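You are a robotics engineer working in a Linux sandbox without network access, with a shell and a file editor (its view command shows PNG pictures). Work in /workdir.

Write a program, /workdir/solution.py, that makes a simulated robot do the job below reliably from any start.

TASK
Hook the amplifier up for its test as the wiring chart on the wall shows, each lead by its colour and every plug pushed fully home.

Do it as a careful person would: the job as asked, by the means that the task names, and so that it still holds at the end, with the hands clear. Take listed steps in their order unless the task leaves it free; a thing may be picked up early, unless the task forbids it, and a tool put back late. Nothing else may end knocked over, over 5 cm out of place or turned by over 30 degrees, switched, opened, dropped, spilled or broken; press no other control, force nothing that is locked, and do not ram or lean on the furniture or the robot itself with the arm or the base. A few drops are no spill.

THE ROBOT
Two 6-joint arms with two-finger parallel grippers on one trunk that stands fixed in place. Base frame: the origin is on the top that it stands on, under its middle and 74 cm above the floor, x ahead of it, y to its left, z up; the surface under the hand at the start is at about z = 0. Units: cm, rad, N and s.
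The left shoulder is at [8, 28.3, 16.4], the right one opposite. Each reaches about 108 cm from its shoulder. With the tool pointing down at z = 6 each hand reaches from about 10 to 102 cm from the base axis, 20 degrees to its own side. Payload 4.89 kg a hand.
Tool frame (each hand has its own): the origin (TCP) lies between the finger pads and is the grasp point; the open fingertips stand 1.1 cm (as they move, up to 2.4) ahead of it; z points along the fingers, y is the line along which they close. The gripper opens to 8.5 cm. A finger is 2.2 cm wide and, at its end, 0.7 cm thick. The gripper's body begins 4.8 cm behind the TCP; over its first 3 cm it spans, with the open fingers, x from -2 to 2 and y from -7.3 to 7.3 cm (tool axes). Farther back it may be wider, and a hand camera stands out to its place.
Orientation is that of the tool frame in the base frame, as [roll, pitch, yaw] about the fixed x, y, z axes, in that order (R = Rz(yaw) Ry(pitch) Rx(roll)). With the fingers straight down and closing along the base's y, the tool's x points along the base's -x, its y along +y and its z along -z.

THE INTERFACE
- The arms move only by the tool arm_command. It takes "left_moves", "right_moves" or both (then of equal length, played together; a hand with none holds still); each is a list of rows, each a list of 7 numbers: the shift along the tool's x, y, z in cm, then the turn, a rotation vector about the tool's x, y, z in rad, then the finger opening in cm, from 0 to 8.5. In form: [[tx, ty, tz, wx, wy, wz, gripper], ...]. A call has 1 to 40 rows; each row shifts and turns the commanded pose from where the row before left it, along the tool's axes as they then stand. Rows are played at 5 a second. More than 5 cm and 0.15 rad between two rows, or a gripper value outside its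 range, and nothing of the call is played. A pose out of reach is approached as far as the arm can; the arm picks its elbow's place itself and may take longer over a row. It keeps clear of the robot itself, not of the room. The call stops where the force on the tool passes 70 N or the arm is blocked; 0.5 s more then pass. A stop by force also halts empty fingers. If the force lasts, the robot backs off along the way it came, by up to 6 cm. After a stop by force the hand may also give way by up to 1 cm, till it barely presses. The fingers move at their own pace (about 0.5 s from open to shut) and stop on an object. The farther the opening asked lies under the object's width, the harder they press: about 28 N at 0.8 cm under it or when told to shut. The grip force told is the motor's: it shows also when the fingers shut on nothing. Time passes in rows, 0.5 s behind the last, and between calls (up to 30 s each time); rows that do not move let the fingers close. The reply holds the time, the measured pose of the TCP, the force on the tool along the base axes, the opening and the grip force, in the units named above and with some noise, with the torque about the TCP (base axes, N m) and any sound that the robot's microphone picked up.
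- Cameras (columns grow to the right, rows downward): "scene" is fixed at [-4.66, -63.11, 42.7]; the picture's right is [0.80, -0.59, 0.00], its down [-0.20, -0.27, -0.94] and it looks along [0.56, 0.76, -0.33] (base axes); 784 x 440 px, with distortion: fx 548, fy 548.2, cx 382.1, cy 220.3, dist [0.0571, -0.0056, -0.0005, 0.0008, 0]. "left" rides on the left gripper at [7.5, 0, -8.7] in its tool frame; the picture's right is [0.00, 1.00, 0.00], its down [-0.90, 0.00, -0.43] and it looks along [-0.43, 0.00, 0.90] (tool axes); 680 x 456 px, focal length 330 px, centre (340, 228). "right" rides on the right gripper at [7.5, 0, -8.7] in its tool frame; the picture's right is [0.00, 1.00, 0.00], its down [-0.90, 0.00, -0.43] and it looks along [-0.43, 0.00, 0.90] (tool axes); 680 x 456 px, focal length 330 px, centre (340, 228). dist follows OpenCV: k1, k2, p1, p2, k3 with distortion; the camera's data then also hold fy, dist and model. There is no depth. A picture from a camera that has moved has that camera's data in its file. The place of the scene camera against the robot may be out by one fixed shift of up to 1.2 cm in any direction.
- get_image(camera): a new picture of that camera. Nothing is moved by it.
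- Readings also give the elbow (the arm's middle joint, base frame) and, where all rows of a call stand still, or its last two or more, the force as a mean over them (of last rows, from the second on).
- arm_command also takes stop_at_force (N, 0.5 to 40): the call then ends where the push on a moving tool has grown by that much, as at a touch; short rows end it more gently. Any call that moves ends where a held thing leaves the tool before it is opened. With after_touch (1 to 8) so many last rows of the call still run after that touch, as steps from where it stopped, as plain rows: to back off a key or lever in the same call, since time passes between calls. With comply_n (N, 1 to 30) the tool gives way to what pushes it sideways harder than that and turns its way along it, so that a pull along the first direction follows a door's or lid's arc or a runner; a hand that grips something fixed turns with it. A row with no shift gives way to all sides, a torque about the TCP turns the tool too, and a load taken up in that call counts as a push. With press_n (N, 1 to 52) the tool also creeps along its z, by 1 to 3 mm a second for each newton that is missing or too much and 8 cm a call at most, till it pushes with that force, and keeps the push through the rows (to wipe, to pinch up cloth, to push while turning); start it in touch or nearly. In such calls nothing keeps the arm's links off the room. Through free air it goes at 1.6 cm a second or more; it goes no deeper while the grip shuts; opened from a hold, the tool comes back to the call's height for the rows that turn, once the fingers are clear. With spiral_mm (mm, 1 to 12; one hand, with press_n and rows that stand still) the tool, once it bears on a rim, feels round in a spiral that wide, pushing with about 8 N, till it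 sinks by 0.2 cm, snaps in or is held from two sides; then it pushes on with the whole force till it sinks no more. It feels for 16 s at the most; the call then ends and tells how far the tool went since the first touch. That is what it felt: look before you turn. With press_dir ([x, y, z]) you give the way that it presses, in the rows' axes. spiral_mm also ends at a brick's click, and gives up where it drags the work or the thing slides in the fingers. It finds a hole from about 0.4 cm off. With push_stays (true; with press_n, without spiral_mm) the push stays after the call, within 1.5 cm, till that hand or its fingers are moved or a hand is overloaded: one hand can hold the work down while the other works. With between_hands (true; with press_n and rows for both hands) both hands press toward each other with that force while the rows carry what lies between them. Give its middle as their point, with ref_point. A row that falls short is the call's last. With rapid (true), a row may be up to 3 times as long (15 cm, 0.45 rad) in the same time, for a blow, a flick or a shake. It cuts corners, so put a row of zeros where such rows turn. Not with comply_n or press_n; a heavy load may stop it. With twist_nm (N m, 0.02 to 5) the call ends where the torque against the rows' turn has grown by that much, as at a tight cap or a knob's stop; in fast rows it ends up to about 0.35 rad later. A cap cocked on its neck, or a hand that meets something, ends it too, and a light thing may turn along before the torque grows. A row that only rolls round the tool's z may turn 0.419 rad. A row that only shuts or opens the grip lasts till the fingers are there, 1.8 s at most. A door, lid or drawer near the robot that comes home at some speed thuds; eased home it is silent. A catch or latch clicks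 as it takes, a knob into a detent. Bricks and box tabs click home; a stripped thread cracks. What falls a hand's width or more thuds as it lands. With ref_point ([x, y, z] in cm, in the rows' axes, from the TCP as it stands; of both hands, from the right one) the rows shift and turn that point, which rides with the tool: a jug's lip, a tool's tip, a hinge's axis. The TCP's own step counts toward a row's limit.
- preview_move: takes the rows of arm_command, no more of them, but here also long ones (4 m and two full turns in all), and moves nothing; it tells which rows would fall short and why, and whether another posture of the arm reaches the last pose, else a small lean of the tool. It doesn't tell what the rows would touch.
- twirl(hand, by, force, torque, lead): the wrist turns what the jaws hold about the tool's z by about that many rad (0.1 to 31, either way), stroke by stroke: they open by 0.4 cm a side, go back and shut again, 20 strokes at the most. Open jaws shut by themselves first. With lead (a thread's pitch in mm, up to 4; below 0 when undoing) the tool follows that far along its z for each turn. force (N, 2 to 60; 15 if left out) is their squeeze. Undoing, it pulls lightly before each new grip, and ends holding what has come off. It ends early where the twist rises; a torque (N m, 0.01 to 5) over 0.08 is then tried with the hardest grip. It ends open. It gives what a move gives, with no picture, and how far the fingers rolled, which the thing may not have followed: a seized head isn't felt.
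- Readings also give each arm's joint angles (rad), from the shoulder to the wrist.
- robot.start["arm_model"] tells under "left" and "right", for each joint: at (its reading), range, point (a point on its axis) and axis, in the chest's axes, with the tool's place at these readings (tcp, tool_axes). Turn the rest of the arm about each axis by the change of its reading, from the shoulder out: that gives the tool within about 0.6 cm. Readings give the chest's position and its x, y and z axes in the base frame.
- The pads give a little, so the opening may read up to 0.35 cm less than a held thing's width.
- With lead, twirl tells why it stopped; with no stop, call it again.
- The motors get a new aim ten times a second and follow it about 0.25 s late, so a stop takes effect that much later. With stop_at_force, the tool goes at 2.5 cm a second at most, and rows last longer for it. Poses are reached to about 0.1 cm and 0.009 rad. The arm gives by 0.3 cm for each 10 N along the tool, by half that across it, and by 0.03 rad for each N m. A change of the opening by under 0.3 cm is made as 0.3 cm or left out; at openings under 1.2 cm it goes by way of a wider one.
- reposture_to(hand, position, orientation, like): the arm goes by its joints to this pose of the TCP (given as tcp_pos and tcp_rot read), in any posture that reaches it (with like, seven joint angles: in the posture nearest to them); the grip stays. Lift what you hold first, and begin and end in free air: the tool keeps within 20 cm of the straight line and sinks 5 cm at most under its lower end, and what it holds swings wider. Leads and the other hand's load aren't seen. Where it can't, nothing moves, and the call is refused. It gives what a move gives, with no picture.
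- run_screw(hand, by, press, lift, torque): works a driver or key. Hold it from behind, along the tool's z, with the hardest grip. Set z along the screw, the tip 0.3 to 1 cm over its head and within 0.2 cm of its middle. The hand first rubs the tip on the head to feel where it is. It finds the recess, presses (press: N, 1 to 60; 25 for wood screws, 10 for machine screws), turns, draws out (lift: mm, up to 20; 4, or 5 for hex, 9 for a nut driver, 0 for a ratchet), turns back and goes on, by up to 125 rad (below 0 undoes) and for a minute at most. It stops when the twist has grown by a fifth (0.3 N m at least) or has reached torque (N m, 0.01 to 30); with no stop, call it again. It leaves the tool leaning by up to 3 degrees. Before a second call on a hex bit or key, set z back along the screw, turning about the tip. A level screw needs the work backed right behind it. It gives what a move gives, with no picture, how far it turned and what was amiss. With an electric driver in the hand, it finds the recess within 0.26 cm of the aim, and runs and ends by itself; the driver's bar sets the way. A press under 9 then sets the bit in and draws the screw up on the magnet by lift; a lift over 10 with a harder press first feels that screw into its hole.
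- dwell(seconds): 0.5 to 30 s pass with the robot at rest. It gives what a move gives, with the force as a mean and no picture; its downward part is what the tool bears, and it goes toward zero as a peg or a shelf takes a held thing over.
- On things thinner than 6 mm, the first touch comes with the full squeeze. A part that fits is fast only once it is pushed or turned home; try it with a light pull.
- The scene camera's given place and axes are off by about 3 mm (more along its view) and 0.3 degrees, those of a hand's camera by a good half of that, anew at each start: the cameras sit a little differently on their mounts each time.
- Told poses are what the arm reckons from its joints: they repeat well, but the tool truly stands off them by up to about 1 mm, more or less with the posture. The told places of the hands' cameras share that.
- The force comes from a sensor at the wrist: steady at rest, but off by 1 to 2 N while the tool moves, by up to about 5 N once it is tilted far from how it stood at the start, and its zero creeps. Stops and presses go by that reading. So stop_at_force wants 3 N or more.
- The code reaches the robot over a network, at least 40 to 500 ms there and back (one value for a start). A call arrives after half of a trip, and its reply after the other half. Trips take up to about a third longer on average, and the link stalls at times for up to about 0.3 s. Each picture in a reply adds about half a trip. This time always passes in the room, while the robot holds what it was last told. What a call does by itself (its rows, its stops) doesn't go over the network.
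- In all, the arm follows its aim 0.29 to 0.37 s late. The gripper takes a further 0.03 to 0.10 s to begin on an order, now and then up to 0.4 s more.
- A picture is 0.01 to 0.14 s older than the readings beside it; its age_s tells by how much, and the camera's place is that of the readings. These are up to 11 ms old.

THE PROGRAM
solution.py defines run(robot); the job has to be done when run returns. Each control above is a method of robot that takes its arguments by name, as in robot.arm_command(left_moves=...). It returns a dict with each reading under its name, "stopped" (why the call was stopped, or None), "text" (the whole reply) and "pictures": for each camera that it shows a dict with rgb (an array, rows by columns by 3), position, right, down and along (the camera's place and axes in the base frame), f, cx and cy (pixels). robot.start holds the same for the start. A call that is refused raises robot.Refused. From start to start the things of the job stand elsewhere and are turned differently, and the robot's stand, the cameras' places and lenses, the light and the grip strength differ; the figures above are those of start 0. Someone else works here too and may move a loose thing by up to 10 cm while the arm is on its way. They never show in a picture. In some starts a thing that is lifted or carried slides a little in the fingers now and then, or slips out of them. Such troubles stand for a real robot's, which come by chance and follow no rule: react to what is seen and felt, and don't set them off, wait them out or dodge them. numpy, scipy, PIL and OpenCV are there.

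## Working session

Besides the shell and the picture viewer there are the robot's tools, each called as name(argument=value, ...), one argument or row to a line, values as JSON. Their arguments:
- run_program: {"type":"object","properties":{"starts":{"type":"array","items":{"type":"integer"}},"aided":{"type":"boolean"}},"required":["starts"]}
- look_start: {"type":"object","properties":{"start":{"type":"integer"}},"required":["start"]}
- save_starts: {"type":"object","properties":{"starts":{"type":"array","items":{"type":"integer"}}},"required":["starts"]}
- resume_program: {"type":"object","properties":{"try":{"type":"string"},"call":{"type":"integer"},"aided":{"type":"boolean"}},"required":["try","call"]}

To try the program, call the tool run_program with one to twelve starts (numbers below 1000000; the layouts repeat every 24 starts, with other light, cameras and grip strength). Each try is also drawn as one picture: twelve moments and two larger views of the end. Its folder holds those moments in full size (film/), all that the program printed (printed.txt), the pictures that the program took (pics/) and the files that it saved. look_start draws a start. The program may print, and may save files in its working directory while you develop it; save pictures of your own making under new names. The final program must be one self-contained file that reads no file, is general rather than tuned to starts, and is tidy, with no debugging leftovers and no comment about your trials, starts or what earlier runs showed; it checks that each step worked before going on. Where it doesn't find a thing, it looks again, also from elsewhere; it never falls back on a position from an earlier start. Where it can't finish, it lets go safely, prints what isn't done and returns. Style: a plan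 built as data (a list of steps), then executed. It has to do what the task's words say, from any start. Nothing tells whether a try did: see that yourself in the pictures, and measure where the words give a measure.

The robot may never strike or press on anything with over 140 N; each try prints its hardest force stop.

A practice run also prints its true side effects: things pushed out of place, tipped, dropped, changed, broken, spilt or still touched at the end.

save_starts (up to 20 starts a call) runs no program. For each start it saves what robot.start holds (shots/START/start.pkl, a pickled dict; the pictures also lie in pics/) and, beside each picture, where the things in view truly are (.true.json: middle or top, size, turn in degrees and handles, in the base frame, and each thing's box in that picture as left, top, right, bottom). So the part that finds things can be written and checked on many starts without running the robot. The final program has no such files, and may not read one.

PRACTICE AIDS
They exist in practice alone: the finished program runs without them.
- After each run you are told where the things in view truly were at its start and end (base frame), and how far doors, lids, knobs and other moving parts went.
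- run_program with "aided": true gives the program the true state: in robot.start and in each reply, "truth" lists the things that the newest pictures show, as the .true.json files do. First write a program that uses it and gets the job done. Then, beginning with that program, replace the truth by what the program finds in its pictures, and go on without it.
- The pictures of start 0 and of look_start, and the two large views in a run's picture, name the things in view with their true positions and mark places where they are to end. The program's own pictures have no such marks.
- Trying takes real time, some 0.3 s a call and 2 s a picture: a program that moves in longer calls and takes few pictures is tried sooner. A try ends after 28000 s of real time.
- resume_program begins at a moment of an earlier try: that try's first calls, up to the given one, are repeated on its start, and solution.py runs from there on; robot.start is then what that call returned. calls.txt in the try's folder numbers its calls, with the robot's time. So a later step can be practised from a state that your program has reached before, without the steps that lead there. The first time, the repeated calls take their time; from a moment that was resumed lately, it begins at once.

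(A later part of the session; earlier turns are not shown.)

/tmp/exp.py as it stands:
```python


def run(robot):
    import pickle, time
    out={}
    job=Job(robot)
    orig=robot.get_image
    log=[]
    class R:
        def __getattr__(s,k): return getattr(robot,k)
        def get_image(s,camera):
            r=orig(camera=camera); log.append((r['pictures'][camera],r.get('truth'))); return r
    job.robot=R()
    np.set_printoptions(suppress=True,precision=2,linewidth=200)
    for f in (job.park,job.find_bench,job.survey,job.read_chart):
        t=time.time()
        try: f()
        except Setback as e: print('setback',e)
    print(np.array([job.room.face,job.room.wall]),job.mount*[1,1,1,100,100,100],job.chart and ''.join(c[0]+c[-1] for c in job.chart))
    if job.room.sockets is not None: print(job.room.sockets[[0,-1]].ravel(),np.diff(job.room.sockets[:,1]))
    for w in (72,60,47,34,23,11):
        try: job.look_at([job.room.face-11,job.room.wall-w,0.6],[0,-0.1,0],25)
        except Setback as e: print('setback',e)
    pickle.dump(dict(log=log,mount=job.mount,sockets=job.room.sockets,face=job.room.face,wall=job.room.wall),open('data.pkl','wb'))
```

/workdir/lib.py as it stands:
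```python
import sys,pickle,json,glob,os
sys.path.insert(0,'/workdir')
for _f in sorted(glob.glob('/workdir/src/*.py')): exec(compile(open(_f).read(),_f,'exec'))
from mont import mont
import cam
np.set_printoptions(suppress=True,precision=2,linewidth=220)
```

```bash
cd /workdir; cat src/b_see.py src/c_plugs.py src/c_plugs2.py
```

```text
# ---------------------------------------------------------------- seeing

class View:
    """A hand camera's picture, with the camera's place corrected by the mount's shift and turn."""

    def __init__(self, picture, mount):
        self.picture = picture
        self.rgb = picture["rgb"]
        told = np.column_stack([picture["right"], picture["down"], picture["along"]])
        self.eye = np.asarray(picture["position"]) + told @ mount[:3]
        self.axes = told @ Rotation.from_rotvec(mount[3:]).as_matrix()
        self.centre = np.array([picture["cx"], picture["cy"]]) - 0.5

    def pixels(self, points):
        seen = (points - self.eye) @ self.axes
        return self.centre + self.picture["f"] * seen[..., :2] / np.maximum(seen[..., 2:], 0.1)

    def sees(self, points):
        u, v = np.moveaxis(self.pixels(points), -1, 0)
        return (u > 1) & (u < self.rgb.shape[1] - 2) & (v > 1) & (v < FREE_ROWS)

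    def colours(self, points):
        """The picture's colours at a rows by columns array of points."""
        where = self.pixels(points).astype(np.float32)
        return cv2.remap(self.rgb.astype(np.float32), where, None, cv2.INTER_LINEAR,
                         borderMode=cv2.BORDER_REPLICATE)


def tones(colours, ground):
    """Brightness, red over green and green over blue, as log ratios to the ground's colour."""
    red, green, blue = np.moveaxis(np.log(colours + 4) - np.log(ground + 4), -1, 0)
    return (red + green + blue) / 3, red - green, green - blue


def ramp(value, low, high):
    return np.clip((value - low) / (high - low), 0, 1)


def bench_ends(view, axis):
    """Where the bare bench ends, ahead of the camera (axis 0) or to its left (axis 1); or None."""
    step = 0.1
    xs = view.eye[0] + np.arange(-4, 3 if axis else 32, step)
    ys = view.eye[1] + np.arange(-12, 36 if axis else 6, step)
    points = plane(xs, ys, 0.0)
    colours = cv2.GaussianBlur(view.colours(points), (0, 0), 1.5)
    near = view.sees(points) & (np.linalg.norm(points[..., :2] - view.eye[:2], axis=-1) < 8)
    light, red, yellow = tones(colours, np.median(colours[near], 0))
    cooler = np.median(-red - yellow + 0.1 * ramp(np.abs(light), 0.35, 0.6), 1 - axis)
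    beyond = ndimage.binary_opening(ndimage.median_filter(cooler, 9) > 0.08, np.ones(40))
    places = (xs, ys)[axis]
    ends = places[beyond & (places > view.eye[axis])]
    return ends[0] if len(ends) else None


def find_rings(view, face, wall):
    """Centres of the sockets' light rings in a view, as points on the plane x = face."""
    step = 0.06
    ys, zs = np.arange(wall - ROW_LENGTH - 10, wall, step), np.arange(0.5, 7.5, step)
    points = plane(face, ys, zs)
    radius = np.hypot(*np.mgrid[-21:22, -21:22]) * step
    ring = (radius > RING_RADII[0]) & (radius < RING_RADII[1])
    ring = cv2.GaussianBlur(ring.astype(np.float32), (0, 0), 1.5)
    match = cv2.matchTemplate(view.colours(points).mean(-1), ring, cv2.TM_CCOEFF_NORMED)
    whole = ndimage.minimum_filter(view.sees(points), 43)[21:-21, 21:-21]
    peaks = (match == ndimage.maximum_filter(match, 41)) & (match > 0.72) & whole
    centres = []
    for i, j in np.argwhere(peaks[1:-1, 1:-1]) + 1:
        fine = [0.5 * (a - c) / (a - 2 * b + c) for a, b, c in (match[i - 1:i + 2, j], match[i, j - 1:j + 2])]
        centres.append([face, ys[i + 21] + fine[0] * step, zs[j + 21] + fine[1] * step])
    return np.array(centres).reshape(-1, 3)


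def fit_sockets(views, face, wall):
    """The sockets' centres and the camera's mount, from several views of the rings; or None."""
    sightings = []
    for index, view in enumerate(views):
        rings = find_rings(view, face, wall)
        if len(rings) >= 2:
            rings = rings[np.abs(rings[:, 2] - np.median(rings[:, 2])) < 0.6]
            sightings += [(ring[1], index, *view.pixels(ring)) for ring in rings]
    if not sightings:
        return None
    sightings = np.array(sorted(sightings, reverse=True))
    groups = np.split(sightings, np.flatnonzero(-np.diff(sightings[:, 0]) > 1.8) + 1)
    groups = [group for group in groups if len(group) >= 2]
    if len(groups) != len(SOCKETS):
        return None
    socket = np.concatenate([np.full(len(group), i) for i, group in enumerate(groups)])
    sightings = np.vstack(groups)

    def centres(values):
        x, slant, z, ys = values[6], values[7], values[8], values[9:]
        return np.column_stack([x + slant * (ys - ys.mean()), ys, np.full(len(ys), z)])

    def misses(values):
        where = centres(values)[socket]
        out = [values[:3] / 0.4, values[3:6] / 0.008]
        for index, view in enumerate(views):
            mine = sightings[:, 1] == index
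            out.append((View(view.picture, values[:6]).pixels(where[mine]) - sightings[mine, 2:]).ravel())
        return np.concatenate(out)

    guess = np.concatenate([np.zeros(6), [face, 0.0, RING_HEIGHT], [group[:, 0].mean() for group in groups]])
    fit = least_squares(misses, guess, loss="soft_l1", x_scale="jac")
    if np.median(np.abs(fit.fun)) > 1.0:
        return None
    return centres(fit.x), fit.x[:6]


def chart_lines(view, x, middle):
    """The colour of the line that leaves each socket of the chart, from left to right; or None."""
    step = 0.1
    points = plane(x, np.arange(middle + 45, middle - 45, -step), np.arange(50, 15, -step))
    colours, seen = view.colours(points).transpose(1, 0, 2), view.sees(points).T
    shade = np.log(colours.mean(-1) + 4) - np.log(np.percentile(colours.mean(-1)[seen], 70) + 4)
    boxes = ndimage.binary_opening((shade < -0.35) & seen, np.ones((7, 13)))
    widths = boxes.sum(1)
    if widths.max() < 20 / step:
        return None
    band = np.flatnonzero(widths > 0.4 * widths.max())
    columns = np.flatnonzero(boxes[band].any(0))
    inside = slice(columns[0], columns[-1])
    votes = []
    for row in range(band[-1], band[-1] + int(5 / step)):
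        strip = ndimage.gaussian_filter1d(colours[row:row + 8, inside].mean(0), 1.2, axis=0)
        light, red, yellow = tones(strip, ndimage.percentile_filter(strip, 70, (61, 1)))
        inked = ndimage.binary_closing(np.hypot(red, yellow) - light > 0.07, np.ones(6))
        middles = [(line.start + line.stop) // 2 for (line,) in ndimage.find_objects(ndimage.label(inked)[0])]
        names = [ink_name(light[at], red[at], yellow[at]) for at in middles]
        if sorted(names) == sorted(2 * list(PLUGS)):
            votes.append(tuple(names))
    best = max(set(votes), key=votes.count, default=None)
    return best if votes.count(best) >= 3 else None


def ink_name(light, red, yellow):
    """The name of a line's colour on white paper."""
    if np.hypot(red, yellow) < 0.15 + 0.1 * abs(light):
        return "black" if light < -0.55 else "white"
    hues = {"red": 0, "yellow": 80, "green": 160, "blue": 230}
    return min(hues, key=lambda name: abs(wrapped(np.arctan2(yellow, red) - np.radians(hues[name]))))




def profile(ahead, radius):
    """The radius of a plug's body, sleeve and cord, so far ahead of its front."""
    return np.interp(ahead + BODY, [-SLEEVE - 0.1, -SLEEVE + 0.1, -0.07, 0.07], [CORD_WIDTH / 2, 0.3, 0.42, radius])


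@dataclass(eq=False)
class Plug:
    """A loose plug: the middle of its body's front end, and the way that it points."""
    colour: str
    front: np.ndarray
    heading: float
    score: float
    bench: object           # the map in which it was seen

    def points(self, ahead):
        """Points of its axis, so far ahead of its front."""
        return self.front + np.multiply.outer(ahead, level(self.heading))

    @property
    def middle(self):
        return self.points(-BODY / 2)

    @cached_property
    def course(self):
        """Points 0.5 cm apart from the plug's middle along its cord, as far as that can be followed."""
        like = cv2.GaussianBlur(self.bench.likeness[self.colour], (0, 0), 1.2)
        course, heading = list(self.points(-BODY / 2 - np.arange(6) * 0.5)), self.heading + np.pi
        kinks, bends = grid(np.linspace(-0.8, 0.8, 9), np.linspace(-0.3, 0.3, 31)).T
        turns = kinks[:, None] + np.outer(bends, np.arange(1, 6))
        while len(course) < 50:
            arcs = course[-1] + np.cumsum(0.5 * level(heading + turns), 1)
            fit = self.bench.at(like, arcs) @ [0.3, 0.25, 0.2, 0.15, 0.1] - 0.4 * bends ** 2 - 0.35 * np.abs(kinks)
            if fit.max() < 0.2:
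                break
            course.append(arcs[np.argmax(fit), 0])
            heading += turns[np.argmax(fit), 0]
        return np.array(course)

    @cached_property
    def surroundings(self):
        """The map of all that lies about, apart from this plug and the near part of its cord."""
        bench, (radius, pin) = self.bench, PLUGS[self.colour]
        own = bench.stroke(self.points([-0.4, 0.4 - BODY]), 2 * radius + 0.7) | bench.stroke(self.course, 1.1)
        metal = bench.stroke(self.points([0.0, pin]), 1.3)
        layers = [like * ~(own & (name == self.colour) | metal & (name in ("white", "black")))
                  for name, like in bench.likeness.items()]
        return np.max(layers + [0.15 * ~bench.seen], 0)


class BenchMap:
    """A view laid flat at some height over the bench: how much each spot looks like each lead."""
    STEP = 0.08

    def __init__(self, view, room, height=0.7):
        self.view, self.height = view, height
        self.corner = np.array([12.0, max(view.eye[1] - 30, room.wall - ROW_LENGTH - 8)])
        points = plane(np.arange(self.corner[0], room.face - 0.2, self.STEP),
                       np.arange(self.corner[1], min(view.eye[1] + 30, room.wall - 1), self.STEP), height)
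        self.seen = view.sees(points)
        colours = cv2.GaussianBlur(view.colours(points), (0, 0), 0.8)
        wood = np.where(self.seen[::8, ::8, None], colours[::8, ::8], np.median(colours[self.seen], 0))
        wood = cv2.resize(ndimage.median_filter(wood, (13, 13, 1)), colours.shape[1::-1])
        light, red, yellow = tones(colours, wood)
        cool, grey = -red - yellow, ramp(np.hypot(red, yellow), 0.65, 0.45)
        blue = ramp(cool, 0.55, 0.95) * ramp(-yellow, 0.2, 0.4)
        green = ramp(-red, 0.35, 0.65) * ramp(yellow, -0.15, 0.1)
        black = ramp(-ndimage.grey_opening(light, 9), 0.15, 0.45) * ramp(cool, 0.06, 0.2) * grey
        fringe = ndimage.maximum_filter(np.maximum(blue, green), 7)     # where their edges make a thin dark line
        likeness = {"blue": blue, "green": green, "red": ramp(red, 0.3, 0.6),
                    "yellow": ramp(yellow, 0.35, 0.7) * ramp(red, -0.6, -0.35),
                    "white": ramp(light, 0.2, 0.5) * ramp(cool, 0.04, 0.16) * grey,
                    "black": (1 - fringe) * black + fringe * ndimage.grey_opening(black, 4)}
        self.likeness = {name: like * self.seen for name, like in likeness.items()}
        self.covered = np.max(list(self.likeness.values()), 0)

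    def at(self, layer, points, outside=0.0):
        where = (points[..., :2] - self.corner) / self.STEP
        return ndimage.map_coordinates(layer, np.moveaxis(where, -1, 0), order=1, cval=outside)

    def stroke(self, points, width):
        """The spots within a broad line through the points."""
        cells = np.round((points[:, :2] - self.corner) / self.STEP).astype(np.int32)[:, ::-1].copy()
        blank = np.zeros(self.seen.shape, np.uint8)
        return cv2.polylines(blank, [cells], False, 1, round(width / self.STEP)) > 0

    def clutter(self, layer, places, headings, length, width):
        """The area (cm2) that a layer covers in oblongs round the places; their sides count by half."""
        along, across = grid(np.arange(-length / 2, length / 2, 0.2) + 0.1,
                             np.arange(-width / 2 - 0.3, width / 2 + 0.3, 0.1) + 0.05).T
        headings = np.asarray(headings)[..., None]
        points = (places[..., None, :] + along[:, None] * level(headings)
                  + across[:, None] * level(headings + np.pi / 2))
        return 0.02 * self.at(layer, points, 0.15) @ ramp(np.abs(across) - width / 2, 0.3, -0.3)

    def match(self, colour, guesses):
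        """How well a plug's shape fits at each guess (x, y of the body's middle, and heading)."""
        radius, pin = PLUGS[colour]
        ahead, aside = grid(np.arange(-5.4, pin + 1.4, 0.16), np.arange(-1.2, 1.21, 0.12)).T
        outside = np.maximum(np.abs(aside) - profile(ahead, radius), ahead)
        inner = ramp(outside, 0.06, -0.06)
        metal = (ahead > 0) & (ahead < pin + 0.2) & (np.abs(aside) < 0.3) & (colour in ("white", "black"))
        rim = (1 - inner) * ((outside < 0.45) | (ahead > 0) & (np.abs(aside) < 0.4)) * ~metal
        ahead, aside, inner, rim = np.array([ahead, aside, inner, rim])[:, inner + rim > 0]
        cos, sin = np.cos(guesses[:, 2:]), np.sin(guesses[:, 2:])
        ahead = ahead + BODY / 2
        points = guesses[:, None, :2] + np.stack([ahead * cos - aside * sin, ahead * sin + aside * cos], -1)
        own = self.at(self.likeness[colour], points)
        covered = self.at(self.covered, points)
        spill = own @ rim - 0.6 * np.abs(own @ (rim * np.sign(aside.round(2))))     # its partner may lie beside it
        return ((0.7 * own + 0.8 * covered - 0.5) @ inner - spill) / inner.sum()

    def plug_at(self, colour, spot, aside):
        """The plug that fits best at a spot, or so far to its side."""
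        heading, slide = grid(np.arange(0, 2 * np.pi, np.pi / 15), np.arange(-1.2, 1.3, 0.3)).T
        offsets = slide[:, None] * level(heading) + aside * level(heading + np.pi / 2)
        guesses = np.column_stack([spot + offsets[:, :2], heading])
        for size in (0.2, 0.1, 0.05, 0.025, 0.0):
            scores = self.match(colour, guesses) - 0.15 * ramp(np.cos(guesses[:, 2]), 0, -0.7)
            guesses = guesses[np.argmax(scores)] + grid(*[[-1, 0, 1]] * 2, [-0.5, 0, 0.5]) * size
        x, y, heading = guesses[0]
        front, eye = np.array([x, y, self.height]) + BODY / 2 * level(heading), self.view.eye
        front = eye + (front - eye) * (eye[2] - PLUGS[colour][0]) / (eye[2] - self.height)
        return Plug(colour, front, wrapped(heading), scores.max(), self)

    def plugs(self, colour):
        """What looks like plugs of a colour, the clearest first."""
        blobs = cv2.GaussianBlur(self.likeness[colour], (0, 0), 0.5 / self.STEP)
        peaks = np.argwhere((blobs == ndimage.maximum_filter(blobs, 15)) & (blobs > 0.3))
        found = []
        for peak in peaks[np.argsort(-blobs[tuple(peaks.T)])][:10]:
            sides = (0.0, -0.7, 0.7) if blobs[tuple(peak)] > 0.85 else (0.0,)   # a broad blob may be two
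            found += [self.plug_at(colour, peak * self.STEP + self.corner, aside) for aside in sides]
        plugs = []
        for plug in sorted(found, key=lambda plug: -plug.score):
            if plug.score > 0.1 and all(nearest(other.points(np.arange(-6, 1.1, 0.5)), plug.middle) > 0.9
                                        for other in plugs):
                plugs.append(plug)
        return plugs

    def cord(self, colour):
        """Places along a lead's cord, and its direction at each."""
        like = self.likeness[colour]
        cells = np.argwhere(like[::3, ::3] > 0.6) * 3
        places = np.column_stack([cells * self.STEP + self.corner, np.full(len(cells), CORD_WIDTH / 2)])
        headings = np.arange(-np.pi / 2, np.pi / 2, np.pi / 24)
        lines = places[:, None, None] + np.linspace(-2.5, 2.5, 15)[:, None] * level(headings)[:, None]
        beside = 0.65 * level(headings + np.pi / 2)[:, None]
        fit = (self.at(like, lines) - self.at(like, lines + beside) - self.at(like, lines - beside)).mean(-1)
        clear = fit.max(1, initial=0) > 0.65
        return places[clear], headings[fit[clear].argmax(1)]

    def standoff(self, colour, socket):
        """How far a plug stands off its socket, told by its shoulder; None if no plug is seen there."""
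        radius, pin = PLUGS[colour]
        xs, gaps = np.arange(-BODY - pin - 2.5, -0.9, 0.04), np.arange(-0.4, pin, 0.04)
        widths = 0.05 * self.at(self.likeness[colour], socket + plane(xs, np.arange(-1.1, 1.11, 0.05), 0.0)).sum(1)
        ahead = xs + gaps[:, None]
        used = (ahead > -BODY - SLEEVE - 0.7) & (ahead < -0.9)
        excess = widths - 2 * profile(ahead, radius)
        excess -= np.clip(np.average(excess, 1, used), -0.15, 0.25)[:, None]
        misfit = np.average(np.abs(excess), 1, used)
        return gaps[np.argmin(misfit)] if misfit.min() < 0.15 else None

    def shows(self, plug, inset=0.0):
        """Whether a plug's place is in sight, and from steeply enough above."""
        eye = self.view.eye
        return (self.view.sees(plug.points([0.5 + inset, -BODY - SLEEVE - inset])).all()
                and abs(plug.middle[1] - eye[1]) < 0.62 * eye[2] - inset)


# ---------------------------------------------------------------- choosing what to do

@dataclass
class Hold:
    """A way to take a plug, or its cord, and to leave it elsewhere."""
    plug: Plug                  # None where it is hidden
    take: np.ndarray            # the pose at which the fingers shut
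    opening: float              # of the fingers till then
    width: float                # of what they shut on
    front: np.ndarray           # of the plug's body in the tool frame; None on a cord
    cost: float
    leave: np.ndarray = None    # the pose at which they open

    def outline(self):
        """The gripper, with the pin if it holds a plug."""
        if self.front is None:
            return hand_outline(self.width)
        tip = self.front + PLUGS[self.plug.colour][1] * np.array([-np.cos(self.take[4]), 0, np.sin(self.take[4])])
        return np.vstack([hand_outline(self.width), tip])


def cheapest(holds):
    return sorted(holds, key=lambda hold: hold.cost)


def tightness(room, poses, outline):
    """The cost of coming down to each pose: 0 with ample room, endless without any."""
    spare = room.landing_margin(poses, outline)
    return np.where(spare > 0, 1.5 * ramp(spare, 1, 0), np.inf)


def astride(places, angles, outline):
    """Poses with the fingertips just over the bench on both sides of the places, and the places' tool z."""
    poses = poses_with(np.zeros(3), places, angles)
    along = tool_axes(poses)[:, :, 2]
    depth = (placed(outline, poses)[..., 2].min(1) - TIP_HEIGHT) / along[:, 2]
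    return shifted(poses, -depth[:, None] * along), depth


def in_the_way(plug, room, places, headings, opening):
    """The cost of what else the fingers would meet; near the housings cords hang high, where they are wider."""
    near, wide = (plug.bench.clutter(plug.surroundings, places, headings, PAD + 0.3, opening + fingers)
                  for fingers in (1.4, 3.0))
    return 7 * near + 8 * near ** 2 + 2 * (wide - near) * ramp(places[..., 0], room.face - 12, room.face - 8)


def holds_on(plug, room):
    """The ways in which the arm can take a plug, the best first."""
    holds = []
    for askew in (0.0, 0.2, -0.2, 0.4, -0.4, 0.6, -0.6, 0.8, -0.8):
        if sum(hold.cost < 0.5 + 3 * askew ** 2 and hold.take[4] > 0 for hold in holds) < 3:
            holds += holds_askew(plug, room, askew)
    return cheapest(holds)


def holds_askew(plug, room, askew):
    """Holds with the hand turned against the plug; the shutting fingers turn it straight."""
    width, heading = 2 * PLUGS[plug.colour][0], wrapped(plug.heading + askew)
    opening = width / np.cos(askew) + PAD * np.tan(abs(askew)) + SLACK
    outline = hand_outline(opening)
    tilt, roll, back = grid(np.arange(-8, 9) * 0.085, np.arange(-1, 4) * 0.075, [1.5, 1.85, 2.2]).T
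    poses, depth = astride(plug.points(-back), np.column_stack([heading + 0 * tilt, tilt, roll]), outline)
    fronts = np.column_stack([-back * np.cos(tilt), 0 * back, depth + back * np.sin(tilt)])
    body = back[:, None] - np.arange(0.05, BODY, 0.1)
    on_pads = ((np.abs(body * np.cos(tilt[:, None])) < PAD / 2)
               & (depth[:, None] + body * np.sin(tilt[:, None]) < fingertip(width) - 0.12))
    pinched = 0.1 * on_pads.sum(1)
    cost = (3 * askew ** 2 + 3 * (tilt - 0.1) ** 2 + 200 * abs(roll) ** 3 + 0.8 * (PAD - pinched)
            + 0.5 * abs(back - 1.85) + in_the_way(plug, room, plug.points(-back), heading, opening))
    tip_swing = (back + PLUGS[plug.colour][1]) * (np.cos(heading) - np.cos(plug.heading))
    usable = (pinched >= 0.5) & (tip_swing < max(room.face - 0.2 - plug.points(PLUGS[plug.colour][1])[0], 0.01))
    cost[usable] += tightness(room, poses[usable], outline)
    return [Hold(plug, poses[i], opening, width, fronts[i], cost[i]) for i in np.flatnonzero(usable & (cost < np.inf))]


def into_socket(holds, room, socket):
    """Those of the holds that can bring the plug into a socket, the best first."""
    fitting, tried = [], {}
    for hold in cheapest(holds)[:400]:
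        key = tuple(hold.front.round(1))
        if key not in tried:
            outline = hand_outline(hold.width + SLACK)
            home = poses_with(hold.front, room.sockets[socket], grid([0], [hold.take[4]], ROLLS))
            before = shifted(home, [-PLUGS[hold.plug.colour][1] - 1, 0, 0])
            cost = np.maximum(tightness(room, home, outline), tightness(room, before, outline)) + ROLLS
            tried[key] = home[np.argmin(cost)], cost.min()
        home, cost = tried[key]
        if cost < np.inf:
            fitting.append(replace(hold, leave=home, cost=hold.cost + cost))
    return cheapest(fitting)


def loops(room, sockets):
    """Likely courses of a lead that is seated in two sockets: leaning left, even and leaning right."""
    left, right = room.sockets[sockets] - [BODY + SLEEVE, 0, 0]
    share, reach = np.linspace(0, 1, 60), np.arange(3.0, 40.0, 0.5)[:, None]
    y = left[1] + (right[1] - left[1]) * share ** 2 * (3 - 2 * share)
    plugs = np.vstack([end + np.outer(np.arange(BODY + SLEEVE), [1, 0, 0]) for end in (left, right)])
    courses = []
    for lean in (-1.2, 0.0, 1.2):
        x = left[0] - 3 * reach * share * (1 - share) * (1 + lean * (share - 0.5))
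        lengths = np.hypot(np.diff(x), np.diff(y)).sum(1)
        courses.append(np.vstack([plugs, np.column_stack([x[np.argmin(abs(lengths - CORD))], y, 0 * y])]))
    return np.array(courses)


def chance_covered(middles, courses):
    """How likely a lead on one of these courses would bar the fingers from plugs at these places."""
    apart = (np.asarray(middles)[..., None, None, :2] - courses[..., :2]) * [0.8, 1.0]
    return ramp(np.linalg.norm(apart, axis=-1).min(-1), 3.0, 1.9).mean(-1)


def place_costs(plug, room, middles, headings):
    """How awkward it would be to take the plug from each of these places."""
    crowded = plug.bench.clutter(plug.surroundings, middles, headings, 4.5, 5.4)
    angles = np.column_stack([headings, np.full((len(headings), 2), [0.17, 0.0])])
    outline = hand_outline(2 * PLUGS[plug.colour][0] + SLACK)
    spare = room.margin(poses_with([0, 0, fingertip(2.0) - 0.4], middles, angles), outline)
    return 2.0 * crowded + 5 * ramp(spare, 1, -2) + 0.5 * np.abs(headings)


def onto_bench(holds, room, unwelcome):
    """Those of the holds that can lay the plug in a free and handy place, the best first."""
    if not holds:
        return []
    plug = holds[0].plug
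    x, y, heading = grid(np.arange(room.face - 22, room.face - PLUGS[plug.colour][1] - 2.8),
                         plug.middle[1] + np.arange(-14, 14.1, 0.7), np.array([0, 0.6]) * plug.heading).T
    middles = np.column_stack([x, y, np.full(len(x), plug.middle[2])])
    way = np.linalg.norm(middles - plug.middle, axis=1)
    merit = place_costs(plug, room, middles, heading) + unwelcome(middles) + 0.1 * way + 2 * (way < 2)
    spots = np.argsort(merit)[:25]
    fitting = []
    for hold in holds[:12]:
        angles = np.column_stack([heading[spots], np.full((len(spots), 2), [hold.take[4], 0])])
        laid = poses_with(hold.front, middles[spots] + BODY / 2 * level(heading[spots]) + [0, 0, 0.1], angles)
        cost = merit[spots] + tightness(room, laid, hand_outline(hold.width + SLACK))
        if cost.min() < np.inf:
            fitting.append(replace(hold, leave=laid[np.argmin(cost)], cost=hold.cost + cost.min()))
    return cheapest(fitting)


def by_the_cord(plug, room, unwelcome):
    """Ways to draw a plug to a free place by its cord, the best first."""
    course, opening = plug.course, CORD_WIDTH + SLACK
    outline = hand_outline(opening)
    holds = []
    for index in range(8, min(len(course) - 1, 36), 2):
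        place = course[index] * [1, 1, 0] + [0, 0, CORD_WIDTH / 2]
        away = bearing(course[index + 1] - course[index - 1])
        askew, flip, tilt, roll = grid([-0.6, -0.3, 0, 0.3, 0.6], [0, np.pi], [-0.2, 0, 0.2, 0.4], [0, 0.1]).T
        headings = wrapped(away + flip + askew)
        poses, _ = astride(place, np.column_stack([headings, tilt, roll]), outline)
        cost = (2 * askew ** 2 + 3 * tilt ** 2 + 4 * roll + 0.3 * np.abs(headings) + tightness(room, poses, outline)
                + in_the_way(plug, room, place, headings, opening))
        take, cost = poses[np.argmin(cost)], cost.min() + 0.03 * index
        for swing in np.arange(-0.8, 0.9, 0.4) if cost < np.inf else ():
            # The plug runs along its cord's course, and then along the hand's.
            pulls = np.arange(0.5, 15.1, 0.5)[:, None] * level(away + swing)
            track = np.vstack([course[:index + 1], course[index] + pulls])
            steps = np.arange(5, len(pulls), 2)
            leave = shifted(take, pulls[steps] + [0, 0, 0.7])
            met = plug.bench.clutter(plug.surroundings, course[index] + pulls, away + swing, 0.6, 2.2)
            total = (place_costs(plug, room, track[steps], bearing(track[steps - 2] - track[steps + 2]))
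                     + np.maximum.accumulate(tightness(room, leave, outline))
                     + 2.5 * np.cumsum(np.maximum(met - 0.25, 0))[steps]
                     + unwelcome(track[steps]) + 0.05 * steps + 1.0 * abs(swing))
            if total.min() < np.inf:
                holds.append(Hold(plug, take, opening, CORD_WIDTH, None, cost + total.min(), leave[np.argmin(total)]))
    return cheapest(holds)


def out_by_the_cord(bench, room, colour, remoteness):
    """Ways to lift a cord and lay it down farther from the housings, the best first."""
    places, headings = bench.cord(colour)
    if not len(places):
        return []
    opening = CORD_WIDTH + 1.3 * SLACK
    outline = hand_outline(opening)
    others = np.max([like for name, like in bench.likeness.items() if name != colour], 0)
    cost = (remoteness(places) + 5 * bench.clutter(others, places, headings, PAD + 0.3, opening + 1.4)
            + 0.1 * np.linalg.norm(places[:, :2] - bench.view.eye[:2], axis=1))
    anchors = room.sockets[[socket for socket, seated in room.seated.items() if seated == colour]]
    askew, tilt = grid([-0.5, 0, 0.5], [0, 0.2, 0.4]).T
    pulls = grid(np.arange(-15, -4.9, 2), np.arange(-12, 12.1, 2), [0])
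    holds = []
    for index in np.argsort(cost + 50 * (room.distance(places) < 1.5))[:240:4]:
        place = places[index]
        takes = astride(place, np.column_stack([headings[index] + askew, tilt, 0 * tilt]), outline)[0]
        taking = 2 * askew ** 2 + 2 * tilt ** 2 + tightness(room, takes, outline)
        take = takes[np.argmin(taking)]
        stretch = sum(np.linalg.norm(place + pulls - anchor, axis=1) - np.linalg.norm(place - anchor)
                      for anchor in anchors)
        laying = (tightness(room, shifted(take, pulls), outline) + 0.25 * pulls[:, 0] + 0.05 * np.abs(pulls[:, 1])
                  + 0.5 * np.maximum(stretch, 0) + np.maximum(bench.corner[0] + 3 - place[0] - pulls[:, 0], 0))
        if taking.min() + laying.min() < np.inf:
            leave = shifted(take, pulls[np.argmin(laying)] + [0, 0, 2.0])
            holds.append(Hold(None, take, opening, CORD_WIDTH, None, cost[index] + taking.min() + laying.min(), leave))
    return cheapest(holds)
```

```bash
cd /workdir; cat dev.py res.py exp.py ev.sh look.py; ls runs | tail -40
```

```text
# ---- dev harness
import pickle, time, functools, re, traceback
np.set_printoptions(suppress=True,precision=2,linewidth=200)
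LOG=open('log.txt','w'); SHORT=[]
def log(*a): print(*a,file=LOG,flush=True)
class Spy:
    def __init__(s,robot): s.r=robot; s.n=0; s.pics=[]; s.truth=None; s.t=0
    def __getattr__(s,k):
        v=getattr(s.r,k)
        if not callable(v) or k=='Refused': return v
        def f(**kw):
            t=time.time(); r=v(**kw); s.n+=1
            if 'truth' in r: s.truth=r['truth']
            if k=='get_image': s.pics.append((s.n,r['pictures'][kw['camera']],r.get('truth'))); log(f'  [{s.n}] pic')
            elif k=='preview_move':
                if 'short' in r['text']: log(f'  [{s.n}] preview',r['text'][:160])
            else:
                s.t=r['time']; o={a:b for a,b in kw.items() if 'moves' not in a and a!='press_dir'}
                extra=[l for l in r['text'].split('\n') if re.match('heard|the left tool went|left_mean',l)]
                log(f"  [{s.n}] t={r['time']:.0f} ({time.time()-t:.0f}) n={len(kw.get('left_moves',[]))}",o or '',np.array(r['left_tcp_pos']),'F',r['left_force'],'o',r['left_opening'],(r['stopped'] or '')[:90],*extra)
            return r
        return f
def spy(cls,name,pre=None,post=None):
    g=getattr(cls,name)
    @functools.wraps(g)
    def f(self,*a,**k):
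        if pre: pre(self,*a)
        try: r=g(self,*a,**k)
        except Setback as e:
            log('!!',name,e); raise
        if post: post(self,r,*a)
        return r
    setattr(cls,name,f)
def pl(p): return f'{p.colour}({p.front[0]:.1f},{p.front[1]:.1f},{np.degrees(p.heading):.0f};{p.score:.2f})'
spy(Job,'scan',post=lambda j,r,*a:log('loose',' '.join(pl(p) for p in j.loose if p.bench is r)))
spy(Job,'connect',pre=lambda j,c:log(f'== connect {c} after call {j.robot.n}'))
spy(Job,'clear_way',pre=lambda j,c:log(f'== clear_way {c} after call {j.robot.n}'))
def hd(h): return f'{pl(h.plug)} cost {h.cost:.1f} clut {h.plug.bench.clutter(h.plug.surroundings,h.plug.points(-1.85),h.plug.heading,2.4,3.7):.2f} ang {np.degrees(h.take[3:]).round()} at {h.take[:2].round(1)} to {h.leave[:2].round(1)}'
spy(Job,'insert',pre=lambda j,h,s:log('take insert',s,f'[{j.robot.n}]',hd(h[0])))
spy(Job,'move_aside',pre=lambda j,h:log('take','drag' if h[0].front is None else 'aside',f'[{j.robot.n}]',hd(h[0])))
spy(Job,'press',pre=lambda j,s:s in j.home-j.doubtful or s not in j.room.seated or log('note press',s))
spy(Job,'unplug',pre=lambda j,s:log('note UNPLUG',s,j.robot.n))
spy(Job,'shed',pre=lambda j,s:log('note SHED',j.robot.n))
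spy(Job,'choose_order',post=lambda j,r:log('note order',j.order))
spy(Job,'survey',post=lambda j,r:log('survey',j.room.wall,j.room.sockets[[0,-1]].ravel(),j.mount))
_nudge=Hand.nudge; PROF=[]
def nudge(self,*a,**k):
    r=_nudge(self,*a,**k); PROF.append((self.pose[0],self.force,'snap' in r['text'],self.pose[4])); return r
Hand.nudge=nudge
def _en(j,h): PROF.clear()
spy(Job,'enter',pre=_en)
def _pu(j,r,home,*a):
    log('prof',list(j.room.seated.values())[-1],' '.join(f'{x-home[0]:.2f}:{-f[0]:.0f}'+'*'*s+f':{f[1]:.0f},{f[2]:.0f}' for x,f,s,t in PROF),'tilt %.2f %.2f'%(PROF[0][3],max(p[3] for p in PROF)-min(p[3] for p in PROF))); PROF.clear()
spy(Job,'push',post=_pu)

spy(Job,'inspect',post=lambda j,r:log('note inspect missing',[i for i in range(12) if i not in j.home-j.doubtful]))
spy(BenchMap,'standoff',post=lambda b,r,c,s:log('gap',c,r))
spy(Job,'fish_out',pre=lambda j,c,p=None:log('note FISH',c,j.robot.n,pl(p) if p else ''))
spy(Job,'close_look',post=lambda j,r,p:r or log('note lost',p.colour)); spy(Job,'carry')
_note=Hand.note
def note(self,reply):
    r=_note(self,reply)
    if JOB and self.name=='left' and JOB[0].room.wall:
        room=JOB[0].room; (rt,rr),(o,orr),(e,er),able=room.arm(self.pose[None])
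        a,b=(room.distance(o)-orr).min(),(room.distance(e)-er).min()
        if a<0.35 or b<0.7: log('note TIGHT',getattr(self.robot,'n',0),'%.2f %.2f'%(a,b))
    return r
Hand.note=note
JOB=[]; spy(Job,'park',pre=lambda j:JOB.append(j))
_run=run
def run(robot):
    r=Spy(robot); t=time.time()
    try: _run(r)
    except Exception: print(traceback.format_exc()[-700:])
    job=JOB[0]
    if job.room.sockets is not None:
      with suppress(Setback):
        for w in (20,60): job.look_at([job.room.face-11,job.room.wall-w,0],FROM_ABOVE,36)
    print('real %.0f'%(time.time()-t))
    pickle.dump(dict(log=r.pics,mount=job.mount,sockets=job.room.sockets,face=job.room.face,wall=job.room.wall),open('run.pkl','wb'))

CH=['blue','white','red','blue','white','red','black','yellow','green','black','yellow','green']
def resumed(robot,run,seated):
    d=pickle.load(open(f'/workdir/runs/{run}/run.pkl','rb'))
    st=pickle.load(open(f'/workdir/shots/{int(run.split("start")[1])%24}/start.pkl','rb'))
    for k in ('arm_model','chest position'): robot.start.setdefault(k,st[k])
    r=Spy(robot); job=Job(r); job.mount=d['mount']; room=job.room
    room.face,room.wall,room.sockets=d['face'],d['wall'],d['sockets']; job.chart=CH
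    room.seated={i:CH[i] for i in seated}; job.hand.grip=round(job.hand.opening,1); job.order=list(PLUGS)
    return job
def run(robot):
    global ELSEWHERE
    st=pickle.load(open('/workdir/shots/%d/start.pkl'%LAYOUT,'rb'))
    for k in ('arm_model','chest position'): robot.start.setdefault(k,st[k])
    job=Job(Spy(robot)); JOB.append(job); job.find_bench(); variants=ELSEWHERE
    for v in variants[1:]:
        ELSEWHERE=[v]
        print(v,job.execute([('survey',),('read_chart',)]),job.room.sockets[[0,6,11]].ravel(),job.mount,job.chart==tuple(CH))
# key events of a run (only what is not routine)
python - "$@" <<'PY'
import sys,re
for run in sys.argv[1].split(','):
    print('##',run); out=[]
    for l in open(f'/workdir/runs/{run}/log.txt'):
        l=l.rstrip()
        if l.startswith('note'): out.append(re.sub(r"[',()]",'',l[5:]))
        elif l.startswith('take'):
            m=re.match(r'take (\w+)( \d+)? \[(\d+)\] (\S+) cost (\S+) clut (\S+) ang (.*) at (.*) to (.*)',l)
            if m[1]=='insert' and float(m[5])<2 and len(sys.argv)<3: out.append(f'{m[2].strip()}@{m[3]}')
            else: out.append(f"\n  {m[1]}{m[2] or ''}@{m[3]} {m[4]} c{m[5]}/{m[6]} "+re.sub(r'\.? +',' ',m[7]+('' if m[1]=='insert' else m[8]+m[9])))
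        elif l.startswith('!!') and not l.startswith('!! connect the'): out.append('\n  '+l)
        elif 'blocked' in l or 'thud' in l: out.append('\n  '+l[:260])
        elif 'spiral' in l: out.append('' if 'it sank' in l else 'SP')
        elif 'stopped in' in l: out.append('STOP'+re.sub(r' +',' ',re.search(r'\[\d+\]',l)[0]+re.search(r'F \[.*?\]',l)[0][2:]))
        elif 'preview' in l: out.append('pv')
    print(' '.join(out))
PY
# usage: look.py RUN:call,call RUN:call ... [-c cols] [-s scale]  -> flat views of the pictures before these calls, with detections
exec(open("/workdir/lib.py").read())
def load(run):
    d=pickle.load(open(f'/workdir/runs/{run}/run.pkl','rb'))
    st=pickle.load(open(f'/workdir/shots/{int(run.split("start")[1])%24}/start.pkl','rb'))
    room=Room(st); room.face,room.wall,room.sockets=d['face'],d['wall'],d['sockets']
    return d,room
def pic(d,c): return d['log'][c] if c<0 else [e for e in d['log'] if e[0]<=c][-1]
if __name__=='__main__':
  a=sys.argv[1:]; cols=int(a[a.index('-c')+1]) if '-c' in a else 3; sc=float(a[a.index('-s')+1]) if '-s' in a else 1
  ims=[]
  for arg in a:
    if ':' not in arg: continue
    run,calls=arg.split(':'); d,room=load(run)
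    for c in calls.split(','):
        n,p,_=pic(d,int(c)); v=View(p,d['mount'])
        im=np.ascontiguousarray(p['rgb'][:290,:,::-1]); im=np.clip(im*(110/np.median(im[:200])),0,255).astype(np.uint8)
        if '-d' in a:
            b=BenchMap(v,room)
            for col in PLUGS:
                for q in b.plugs(col):
                    print(n,col,q.front[:2],'%.0f %.2f'%(np.degrees(q.heading),q.score),b.shows(q))
        if '-w' not in a: im=im[:,120:560]
        im=cv2.rotate(np.ascontiguousarray(im),cv2.ROTATE_180)
        cv2.putText(im,f"{run[9:]}:{n} eye {v.eye[0]:.0f},{v.eye[1]:.0f},{v.eye[2]:.0f}",(4,14),0,0.5,(0,255,255),1); ims.append(im)
  mont(ims,cols,'v/t.png',sc)
022_start108
022_start109
022_start110
022_start115
022_start118
022_start97
022_start98
023_start97
024_start106
025_start106
026_start106
027_start101
027_start104
027_start105
027_start111
027_start116
027_start117
027_start119
027_start121
027_start126
027_start127
027_start130
027_start132
028_start117
029_start111
030_start63
031_start111
032_start127
033_start141
033_start143
033_start144
033_start146
033_start147
033_start148
033_start149
033_start155
033_start156
033_start157
033_start158
033_start159
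```

```bash
cd /workdir; sh ev.sh 033_start158; grep -n "gap\|prof\|note" runs/033_start158/log.txt | cut -c1-420 | tail -50; python look.py 033_start158:308,370,515,519,-2,-1 -c 3
```

```text
## 033_start158
order black white blue red yellow green 
  aside@47 green(39.7,-3.4,3;0.85) c1.2/0.00 [3 5 0.][37.7 -3.5][40.9 -0.6] 9@61 press 9 6@114  press 6 
  insert 4@175 white(39.1,44.0,-25;0.85) c4.6/0.03 [20 15 9.] 1@203 SP 3@235 0@265 STOP[272][3.0, 0.4, 3.2] STOP[275][1.0, -5.9, -1.9] STOP[277][1.0, -5.0, -3.9] 2@308 STOP[341][-0.4, -0.5, 0.7] SHED 341 press 2 lost red 5@374  7@407  10@431  8@458  11@486 STOP[512][-1.4, -1.0, -0.8] SHED 512 inspect missing [2] press 2
29:note order ('black', 'white', 'blue', 'red', 'yellow', 'green')
73:prof black -0.39:9:2,0 -0.29:10:-0,-2 -0.06:12:1,-0 0.16:11*:0,-0 0.20:13:-1,1 0.22:20:-1,0 0.25:22:1,1 0.22:12:1,-2 tilt 0.17 0.01
76:note press 9
103:prof black -0.71:0:0,0 -0.49:0:0,0 -0.34:0:-0,1 -0.07:2:0,-0 -0.06:8:2,1 -0.03:13:-1,2 -0.03:19:-0,1 -0.02:23:-1,2 -0.02:30:1,3 -0.01:35:-1,2 -0.01:41:1,3 -0.01:45:-0,4 -0.01:51:1,3 -0.01:52:-1,1 -0.01:52:-1,0 -0.01:50:0,1 -0.01:51:1,1 -0.02:52:-2,1 -0.02:51:-2,0 -0.01:50:1,1 -0.02:50:1,1 -0.02:50:1,1 -0.07:22:-3,-5 tilt -0.00 0.03
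125:prof black -0.20:6:1,1 -0.06:9*:1,2 0.03:11:2,0 0.03:18:3,2 0.04:23:0,0 0.04:11:1,-3 tilt 0.16 0.01
128:note press 6
155:prof black -0.76:-0:-0,0 -0.55:0:-0,0 -0.35:1:-0,0 -0.21:1:-0,-0 -0.07:4:-0,1 -0.04:10:-1,2 -0.02:16:-1,1 -0.02:23:0,3 -0.03:28:1,3 -0.01:34:0,2 -0.02:38:-0,1 -0.00:46:-2,3 -0.01:51:1,5 -0.02:53:2,2 -0.02:52:-1,0 -0.03:49:1,0 -0.03:51:-1,-0 -0.03:51:-1,0 -0.03:51:-1,0 -0.03:51:-1,0 -0.03:51:-1,0 -0.03:49:1,0 -0.07:21:-0,0 tilt 0.00 0.04
190:prof white -0.46:4:1,0 -0.37:5:0,-1 -0.23:9:-0,-0 -0.12:12:2,0 0.02:11:1,1 0.24:14*:0,-1 0.35:16:-0,-1 0.52:19:1,-3 0.63:18:2,-3 0.60:9:-1,-4 tilt 0.26 0.02
215:prof white -0.42:13:-3,-2 -0.22:15:-2,2 -0.05:15*:-1,-1 0.04:18:-1,-1 0.06:26:-1,3 0.06:9:-1,-2 tilt 0.16 0.01
255:prof blue -1.63:6:-1,0 -1.36:4:-1,1 -1.16:5:1,-2 -1.02:8:1,2 -0.92:11:0,2 -0.82:14:1,2 -0.55:12:1,2 -0.42:12:-1,0 -0.20:12:-0,0 -0.05:12:-1,0 0.17:12*:1,-0 0.21:21:1,5 0.21:25:0,3 0.19:7:0,-3 tilt 0.17 0.01
287:prof blue -1.43:4:1,2 -1.32:7:1,2 -1.22:9:1,1 -1.13:12:3,-0 -0.85:11:2,2 -0.69:10:1,1 -0.54:11:1,-0 -0.34:11:1,0 -0.07:8*:-1,0 -0.03:15:0,1 -0.02:21:-0,2 -0.02:28:1,1 -0.05:6:-1,0 tilt 0.25 0.02
333:prof red -0.58:4:1,-1 -0.42:5:1,-1 -0.33:9:-1,0 -0.22:12:2,1 -0.14:16:0,2 -0.10:22:1,1 -0.03:25:1,0 0.17:25:-0,-0 0.28:27:-0,-1 0.35:32:2,1 0.35:30:0,-2 0.35:31:0,0 0.35:31:0,-0 0.35:31:0,-0 0.34:30:1,-2 0.35:30:-0,-2 0.37:37:0,2 0.37:37:0,2 0.37:37:1,-1 0.37:37:1,-1 0.32:14:-0,-7 tilt 0.16 0.03
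336:note SHED 341
340:note press 2
359:prof red -1.16:1:-0,1 -0.91:0:-0,0 -0.73:0:-0,-0 -0.53:1:-0,0 -0.39:3:-1,-0 -0.36:9:0,2 -0.35:16:-0,1 -0.34:20:-1,2 -0.20:24:-0,2 -0.19:28:0,3 -0.18:37:-0,5 -0.18:41:-1,3 -0.13:46*:-0,2 -0.14:47:1,2 -0.22:20:-2,1 tilt 0.00 0.03
365:note lost red
389:prof red -0.31:7:0,1 -0.32:11:-1,2 -0.22:16:-0,1 0.03:15*:0,1 0.18:18:-0,-1 0.17:22:1,0 0.19:28:2,2 0.17:12:-3,-2 tilt 0.24 0.02
423:prof yellow -0.44:7:3,2 -0.43:12:-0,1 -0.34:17:-1,2 -0.30:21:1,2 0.02:16*:-2,-2 0.09:20:0,-1 0.17:24:1,2 0.14:7:-2,-3 tilt 0.15 0.02
446:prof yellow -0.46:6:-0,2 -0.45:11:-2,2 -0.40:16:-1,1 -0.37:19:-2,0 -0.06:16*:-2,0 0.04:19:0,1 0.06:24:2,2 0.05:12:-1,0 tilt 0.16 0.02
478:prof green -1.10:8:2,1 -1.04:12:-2,2 -0.98:14:-1,1 -0.73:13:-1,0 -0.52:13:-0,1 -0.32:13:-1,1 -0.07:13*:-1,0 0.01:16:-1,-0 0.01:19:-1,-1 0.05:26:1,2 0.03:11:-1,-3 tilt 0.16 0.02
506:prof green -1.45:6:2,0 -1.28:6:3,1 -1.16:6:3,-2 -1.02:11:2,0 -0.95:13:2,1 -0.87:17:0,1 -0.82:21:3,1 -0.52:17:-0,-1 -0.32:17:-2,-2 -0.11:17:-2,-1 0.16:17*:0,-1 0.20:21:2,0 0.21:25:1,0 0.20:13:-3,-2 tilt 0.25 0.02
509:note SHED 512
515:gap blue -0.12000000000000016
516:gap white -0.0400000000000002
517:gap red 0.1599999999999997
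520:gap blue -0.0400000000000002
521:gap white -0.08000000000000018
522:gap red -0.12000000000000016
525:gap black -0.20000000000000012
526:gap yellow -0.08000000000000018
527:gap green -0.08000000000000018
530:gap black -0.12000000000000016
531:gap yellow -0.08000000000000018
534:gap green -0.0400000000000002
535:note inspect missing [2]
536:note press 2
564:prof green -1.07:1:-0,0 -0.89:0:-1,0 -0.64:1:0,0 -0.47:1:-0,0 -0.33:3:-1,0 -0.31:10:-2,-0 -0.31:15:1,2 -0.29:19:1,1 -0.15:22:0,3 -0.22:28:-1,2 -0.22:35:-1,2 -0.15:39:1,2 -0.12:44:1,2 -0.11:51:-1,2 -0.11:49:0,1 -0.12:50:-0,1 -0.12:50:0,1 -0.12:50:-2,-1 -0.13:51:-2,-2 -0.13:53:2,-0 -0.12:52:-1,0 -0.12:52:-2,0 -0.13:49:1,-3 -0.20:19:-2,-8 tilt -0.00 0.04
```

View /workdir/v/t.png

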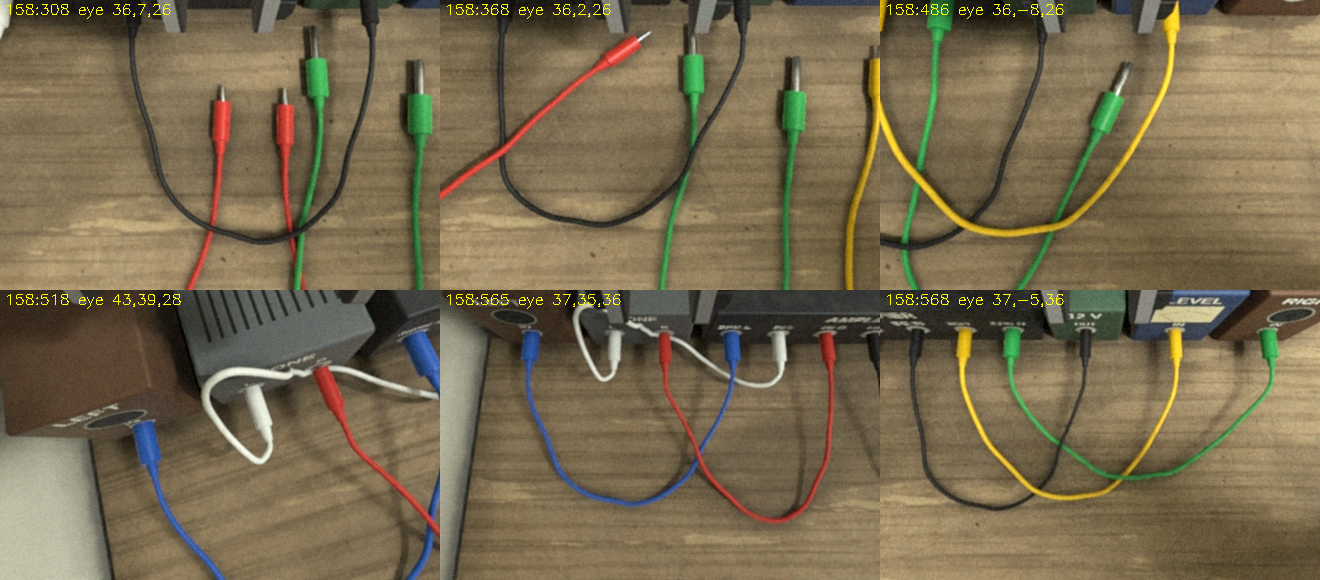

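```bash
cd /workdir; grep -n "pic" runs/033_start158/log.txt | awk '{print $2}' | tr '\n' ' '; python look.py 033_start158:175,203,225,230,235,265,298,303,306 -c 3 -w -s 0.75; sed -n 192,225p runs/033_start158/log.txt | cut -c1-200
```

```text
[2] [5] [8] [11] [14] [17] [20] [23] [26] [29] [32] [35] [38] [41] [44] [47] [61] [114] [166] [169] [172] [175] [200] [203] [226] [229] [232] [235] [265] [299] [302] [305] [308] [368] [371] [374] [398] [401] [404] [407] [431] [455] [458] [486] [518] [521] [524] [527] [530] [565] [568]   [197] t=318 (2) n=2 {'stop_at_force': 6} [45.72 22.77  9.22] F [-4.1, -0.5, -3.2] o 2.36 
  [199] t=326 (6) n=7 {'stop_at_force': 12.0} [43.13 39.92 13.38] F [0.3, -0.8, 1.0] o 2.36 
  [200] pic
loose blue(38.6,34.5,-23;0.83) blue(36.7,30.0,-24;0.78) white(36.9,41.3,64;0.82)
  [202] t=330 (2) n=2 {'stop_at_force': 12.0} [40.73 36.11 16.1 ] F [-0.3, 0.2, 0.0] o 2.36 
  [203] pic
loose blue(38.6,34.5,-23;0.83) blue(36.8,30.0,-24;0.78) white(36.9,41.4,65;0.83)
take insert 1 [203] white(36.9,41.4,65;0.83) cost 0.5 clut 0.01 ang [65. 10.  0.] at [36.  39.4] to [45.3 38.9]
  [206] t=336 (4) n=14 {'stop_at_force': 12.0} [36.05 39.38  9.08] F [1.1, -0.7, 0.5] o 2.36 
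  [207] t=339 (3) n=13 {'stop_at_force': 8} [35.96 39.29  2.59] F [0.2, -0.2, 0.9] o 2.36 
  [208] t=340 (1) n=1  [35.96 39.44  2.59] F [0.3, -0.5, 1.1] o 2.36 
  [209] t=341 (3) n=1  [35.97 39.43  2.62] F [-0.4, -0.6, 2.4] o 1.21  left_mean force: [0.02, -0.6, 2.0]
  [210] t=344 (9) n=4 {'stop_at_force': 9.0} [35.91 39.37  9.1 ] F [0.4, 0.0, -0.2] o 1.21 
  [212] t=348 (9) n=11 {'stop_at_force': 9.0} [43.31 38.94  9.3 ] F [0.1, -0.5, -0.5] o 1.21 
  [213] t=350 (5) n=4 {'stop_at_force': 9.0} [43.26 38.87  6.03] F [0.6, -0.1, 0.7] o 1.21 
  [214] t=353 (6) n=11 {'press_n': 7} [44.37 38.94  6.11] F [-5.1, 2.2, 3.4] o 1.21  left_mean force: [-2.49, 1.47, 1.84]
  [215] t=370 (41) n=5 {'press_n': 8, 'spiral_mm': 7} [44.85 39.12  5.98] F [-3.2, -3.8, -8.4] o 1.15  left_mean force: [-6.73, -0.55, 0.01] the left tool went since the first touch: [0.48, 0.18, -0.1
  [216] t=371 (2) n=1  [44.84 39.04  5.95] F [-12.6, -2.6, -2.3] o 1.15 
  [217] t=372 (1) n=1  [45.04 39.    5.95] F [-14.7, -1.8, 1.9] o 1.15 
  [218] t=372 (2) n=1  [45.21 38.99  5.91] F [-15.2, -1.4, -1.2] o 1.15  heard: snap
  [219] t=373 (1) n=1  [45.3  39.    5.92] F [-17.6, -0.7, -0.8] o 1.15 
  [220] t=374 (1) n=1  [45.32 39.    5.91] F [-26.4, -1.2, 3.1] o 1.15 
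  [221] t=375 (1) n=1  [45.32 38.98  5.89] F [-8.8, -0.7, -2.2] o 1.15 
prof white -0.42:13:-3,-2 -0.22:15:-2,2 -0.05:15*:-1,-1 0.04:18:-1,-1 0.06:26:-1,3 0.06:9:-1,-2 tilt 0.16 0.01
  [222] t=377 (1) n=1  [45.31 38.98  5.89] F [-0.3, 0.3, 0.7] o 2.36  left_mean force: [-0.56, 0.32, 0.64]
  [223] t=379 (1) n=2 {'stop_at_force': 6} [45.48 39.06  9.58] F [0.4, 0.2, -0.6] o 2.36 
== clear_way blue after call 223
  [225] t=386 (4) n=4 {'stop_at_force': 12.0} [40.25 35.61 23.83] F [0.4, -0.2, 0.1] o 2.36 
  [226] pic
loose blue(36.6,30.2,-23;0.80) blue(38.6,34.6,-23;0.72)
  [228] t=396 (5) n=6 {'stop_at_force': 12.0} [40.31 11.94 24.06] F [-0.2, -0.7, 0.4] o 2.36 
  [229] pic
loose blue(36.7,30.1,-23;0.82) green(43.0,-0.8,-1;0.84) green(40.1,-8.6,-11;0.83) red(39.7,6.6,-4;0.83) red(39.4,2.0,-4;0.81)
  [231] t=409 (6) n=7 {'stop_at_force': 12.0} [ 40.3  -15.22  24.08] F [-0.6, -0.9, 0.4] o 2.36 
```

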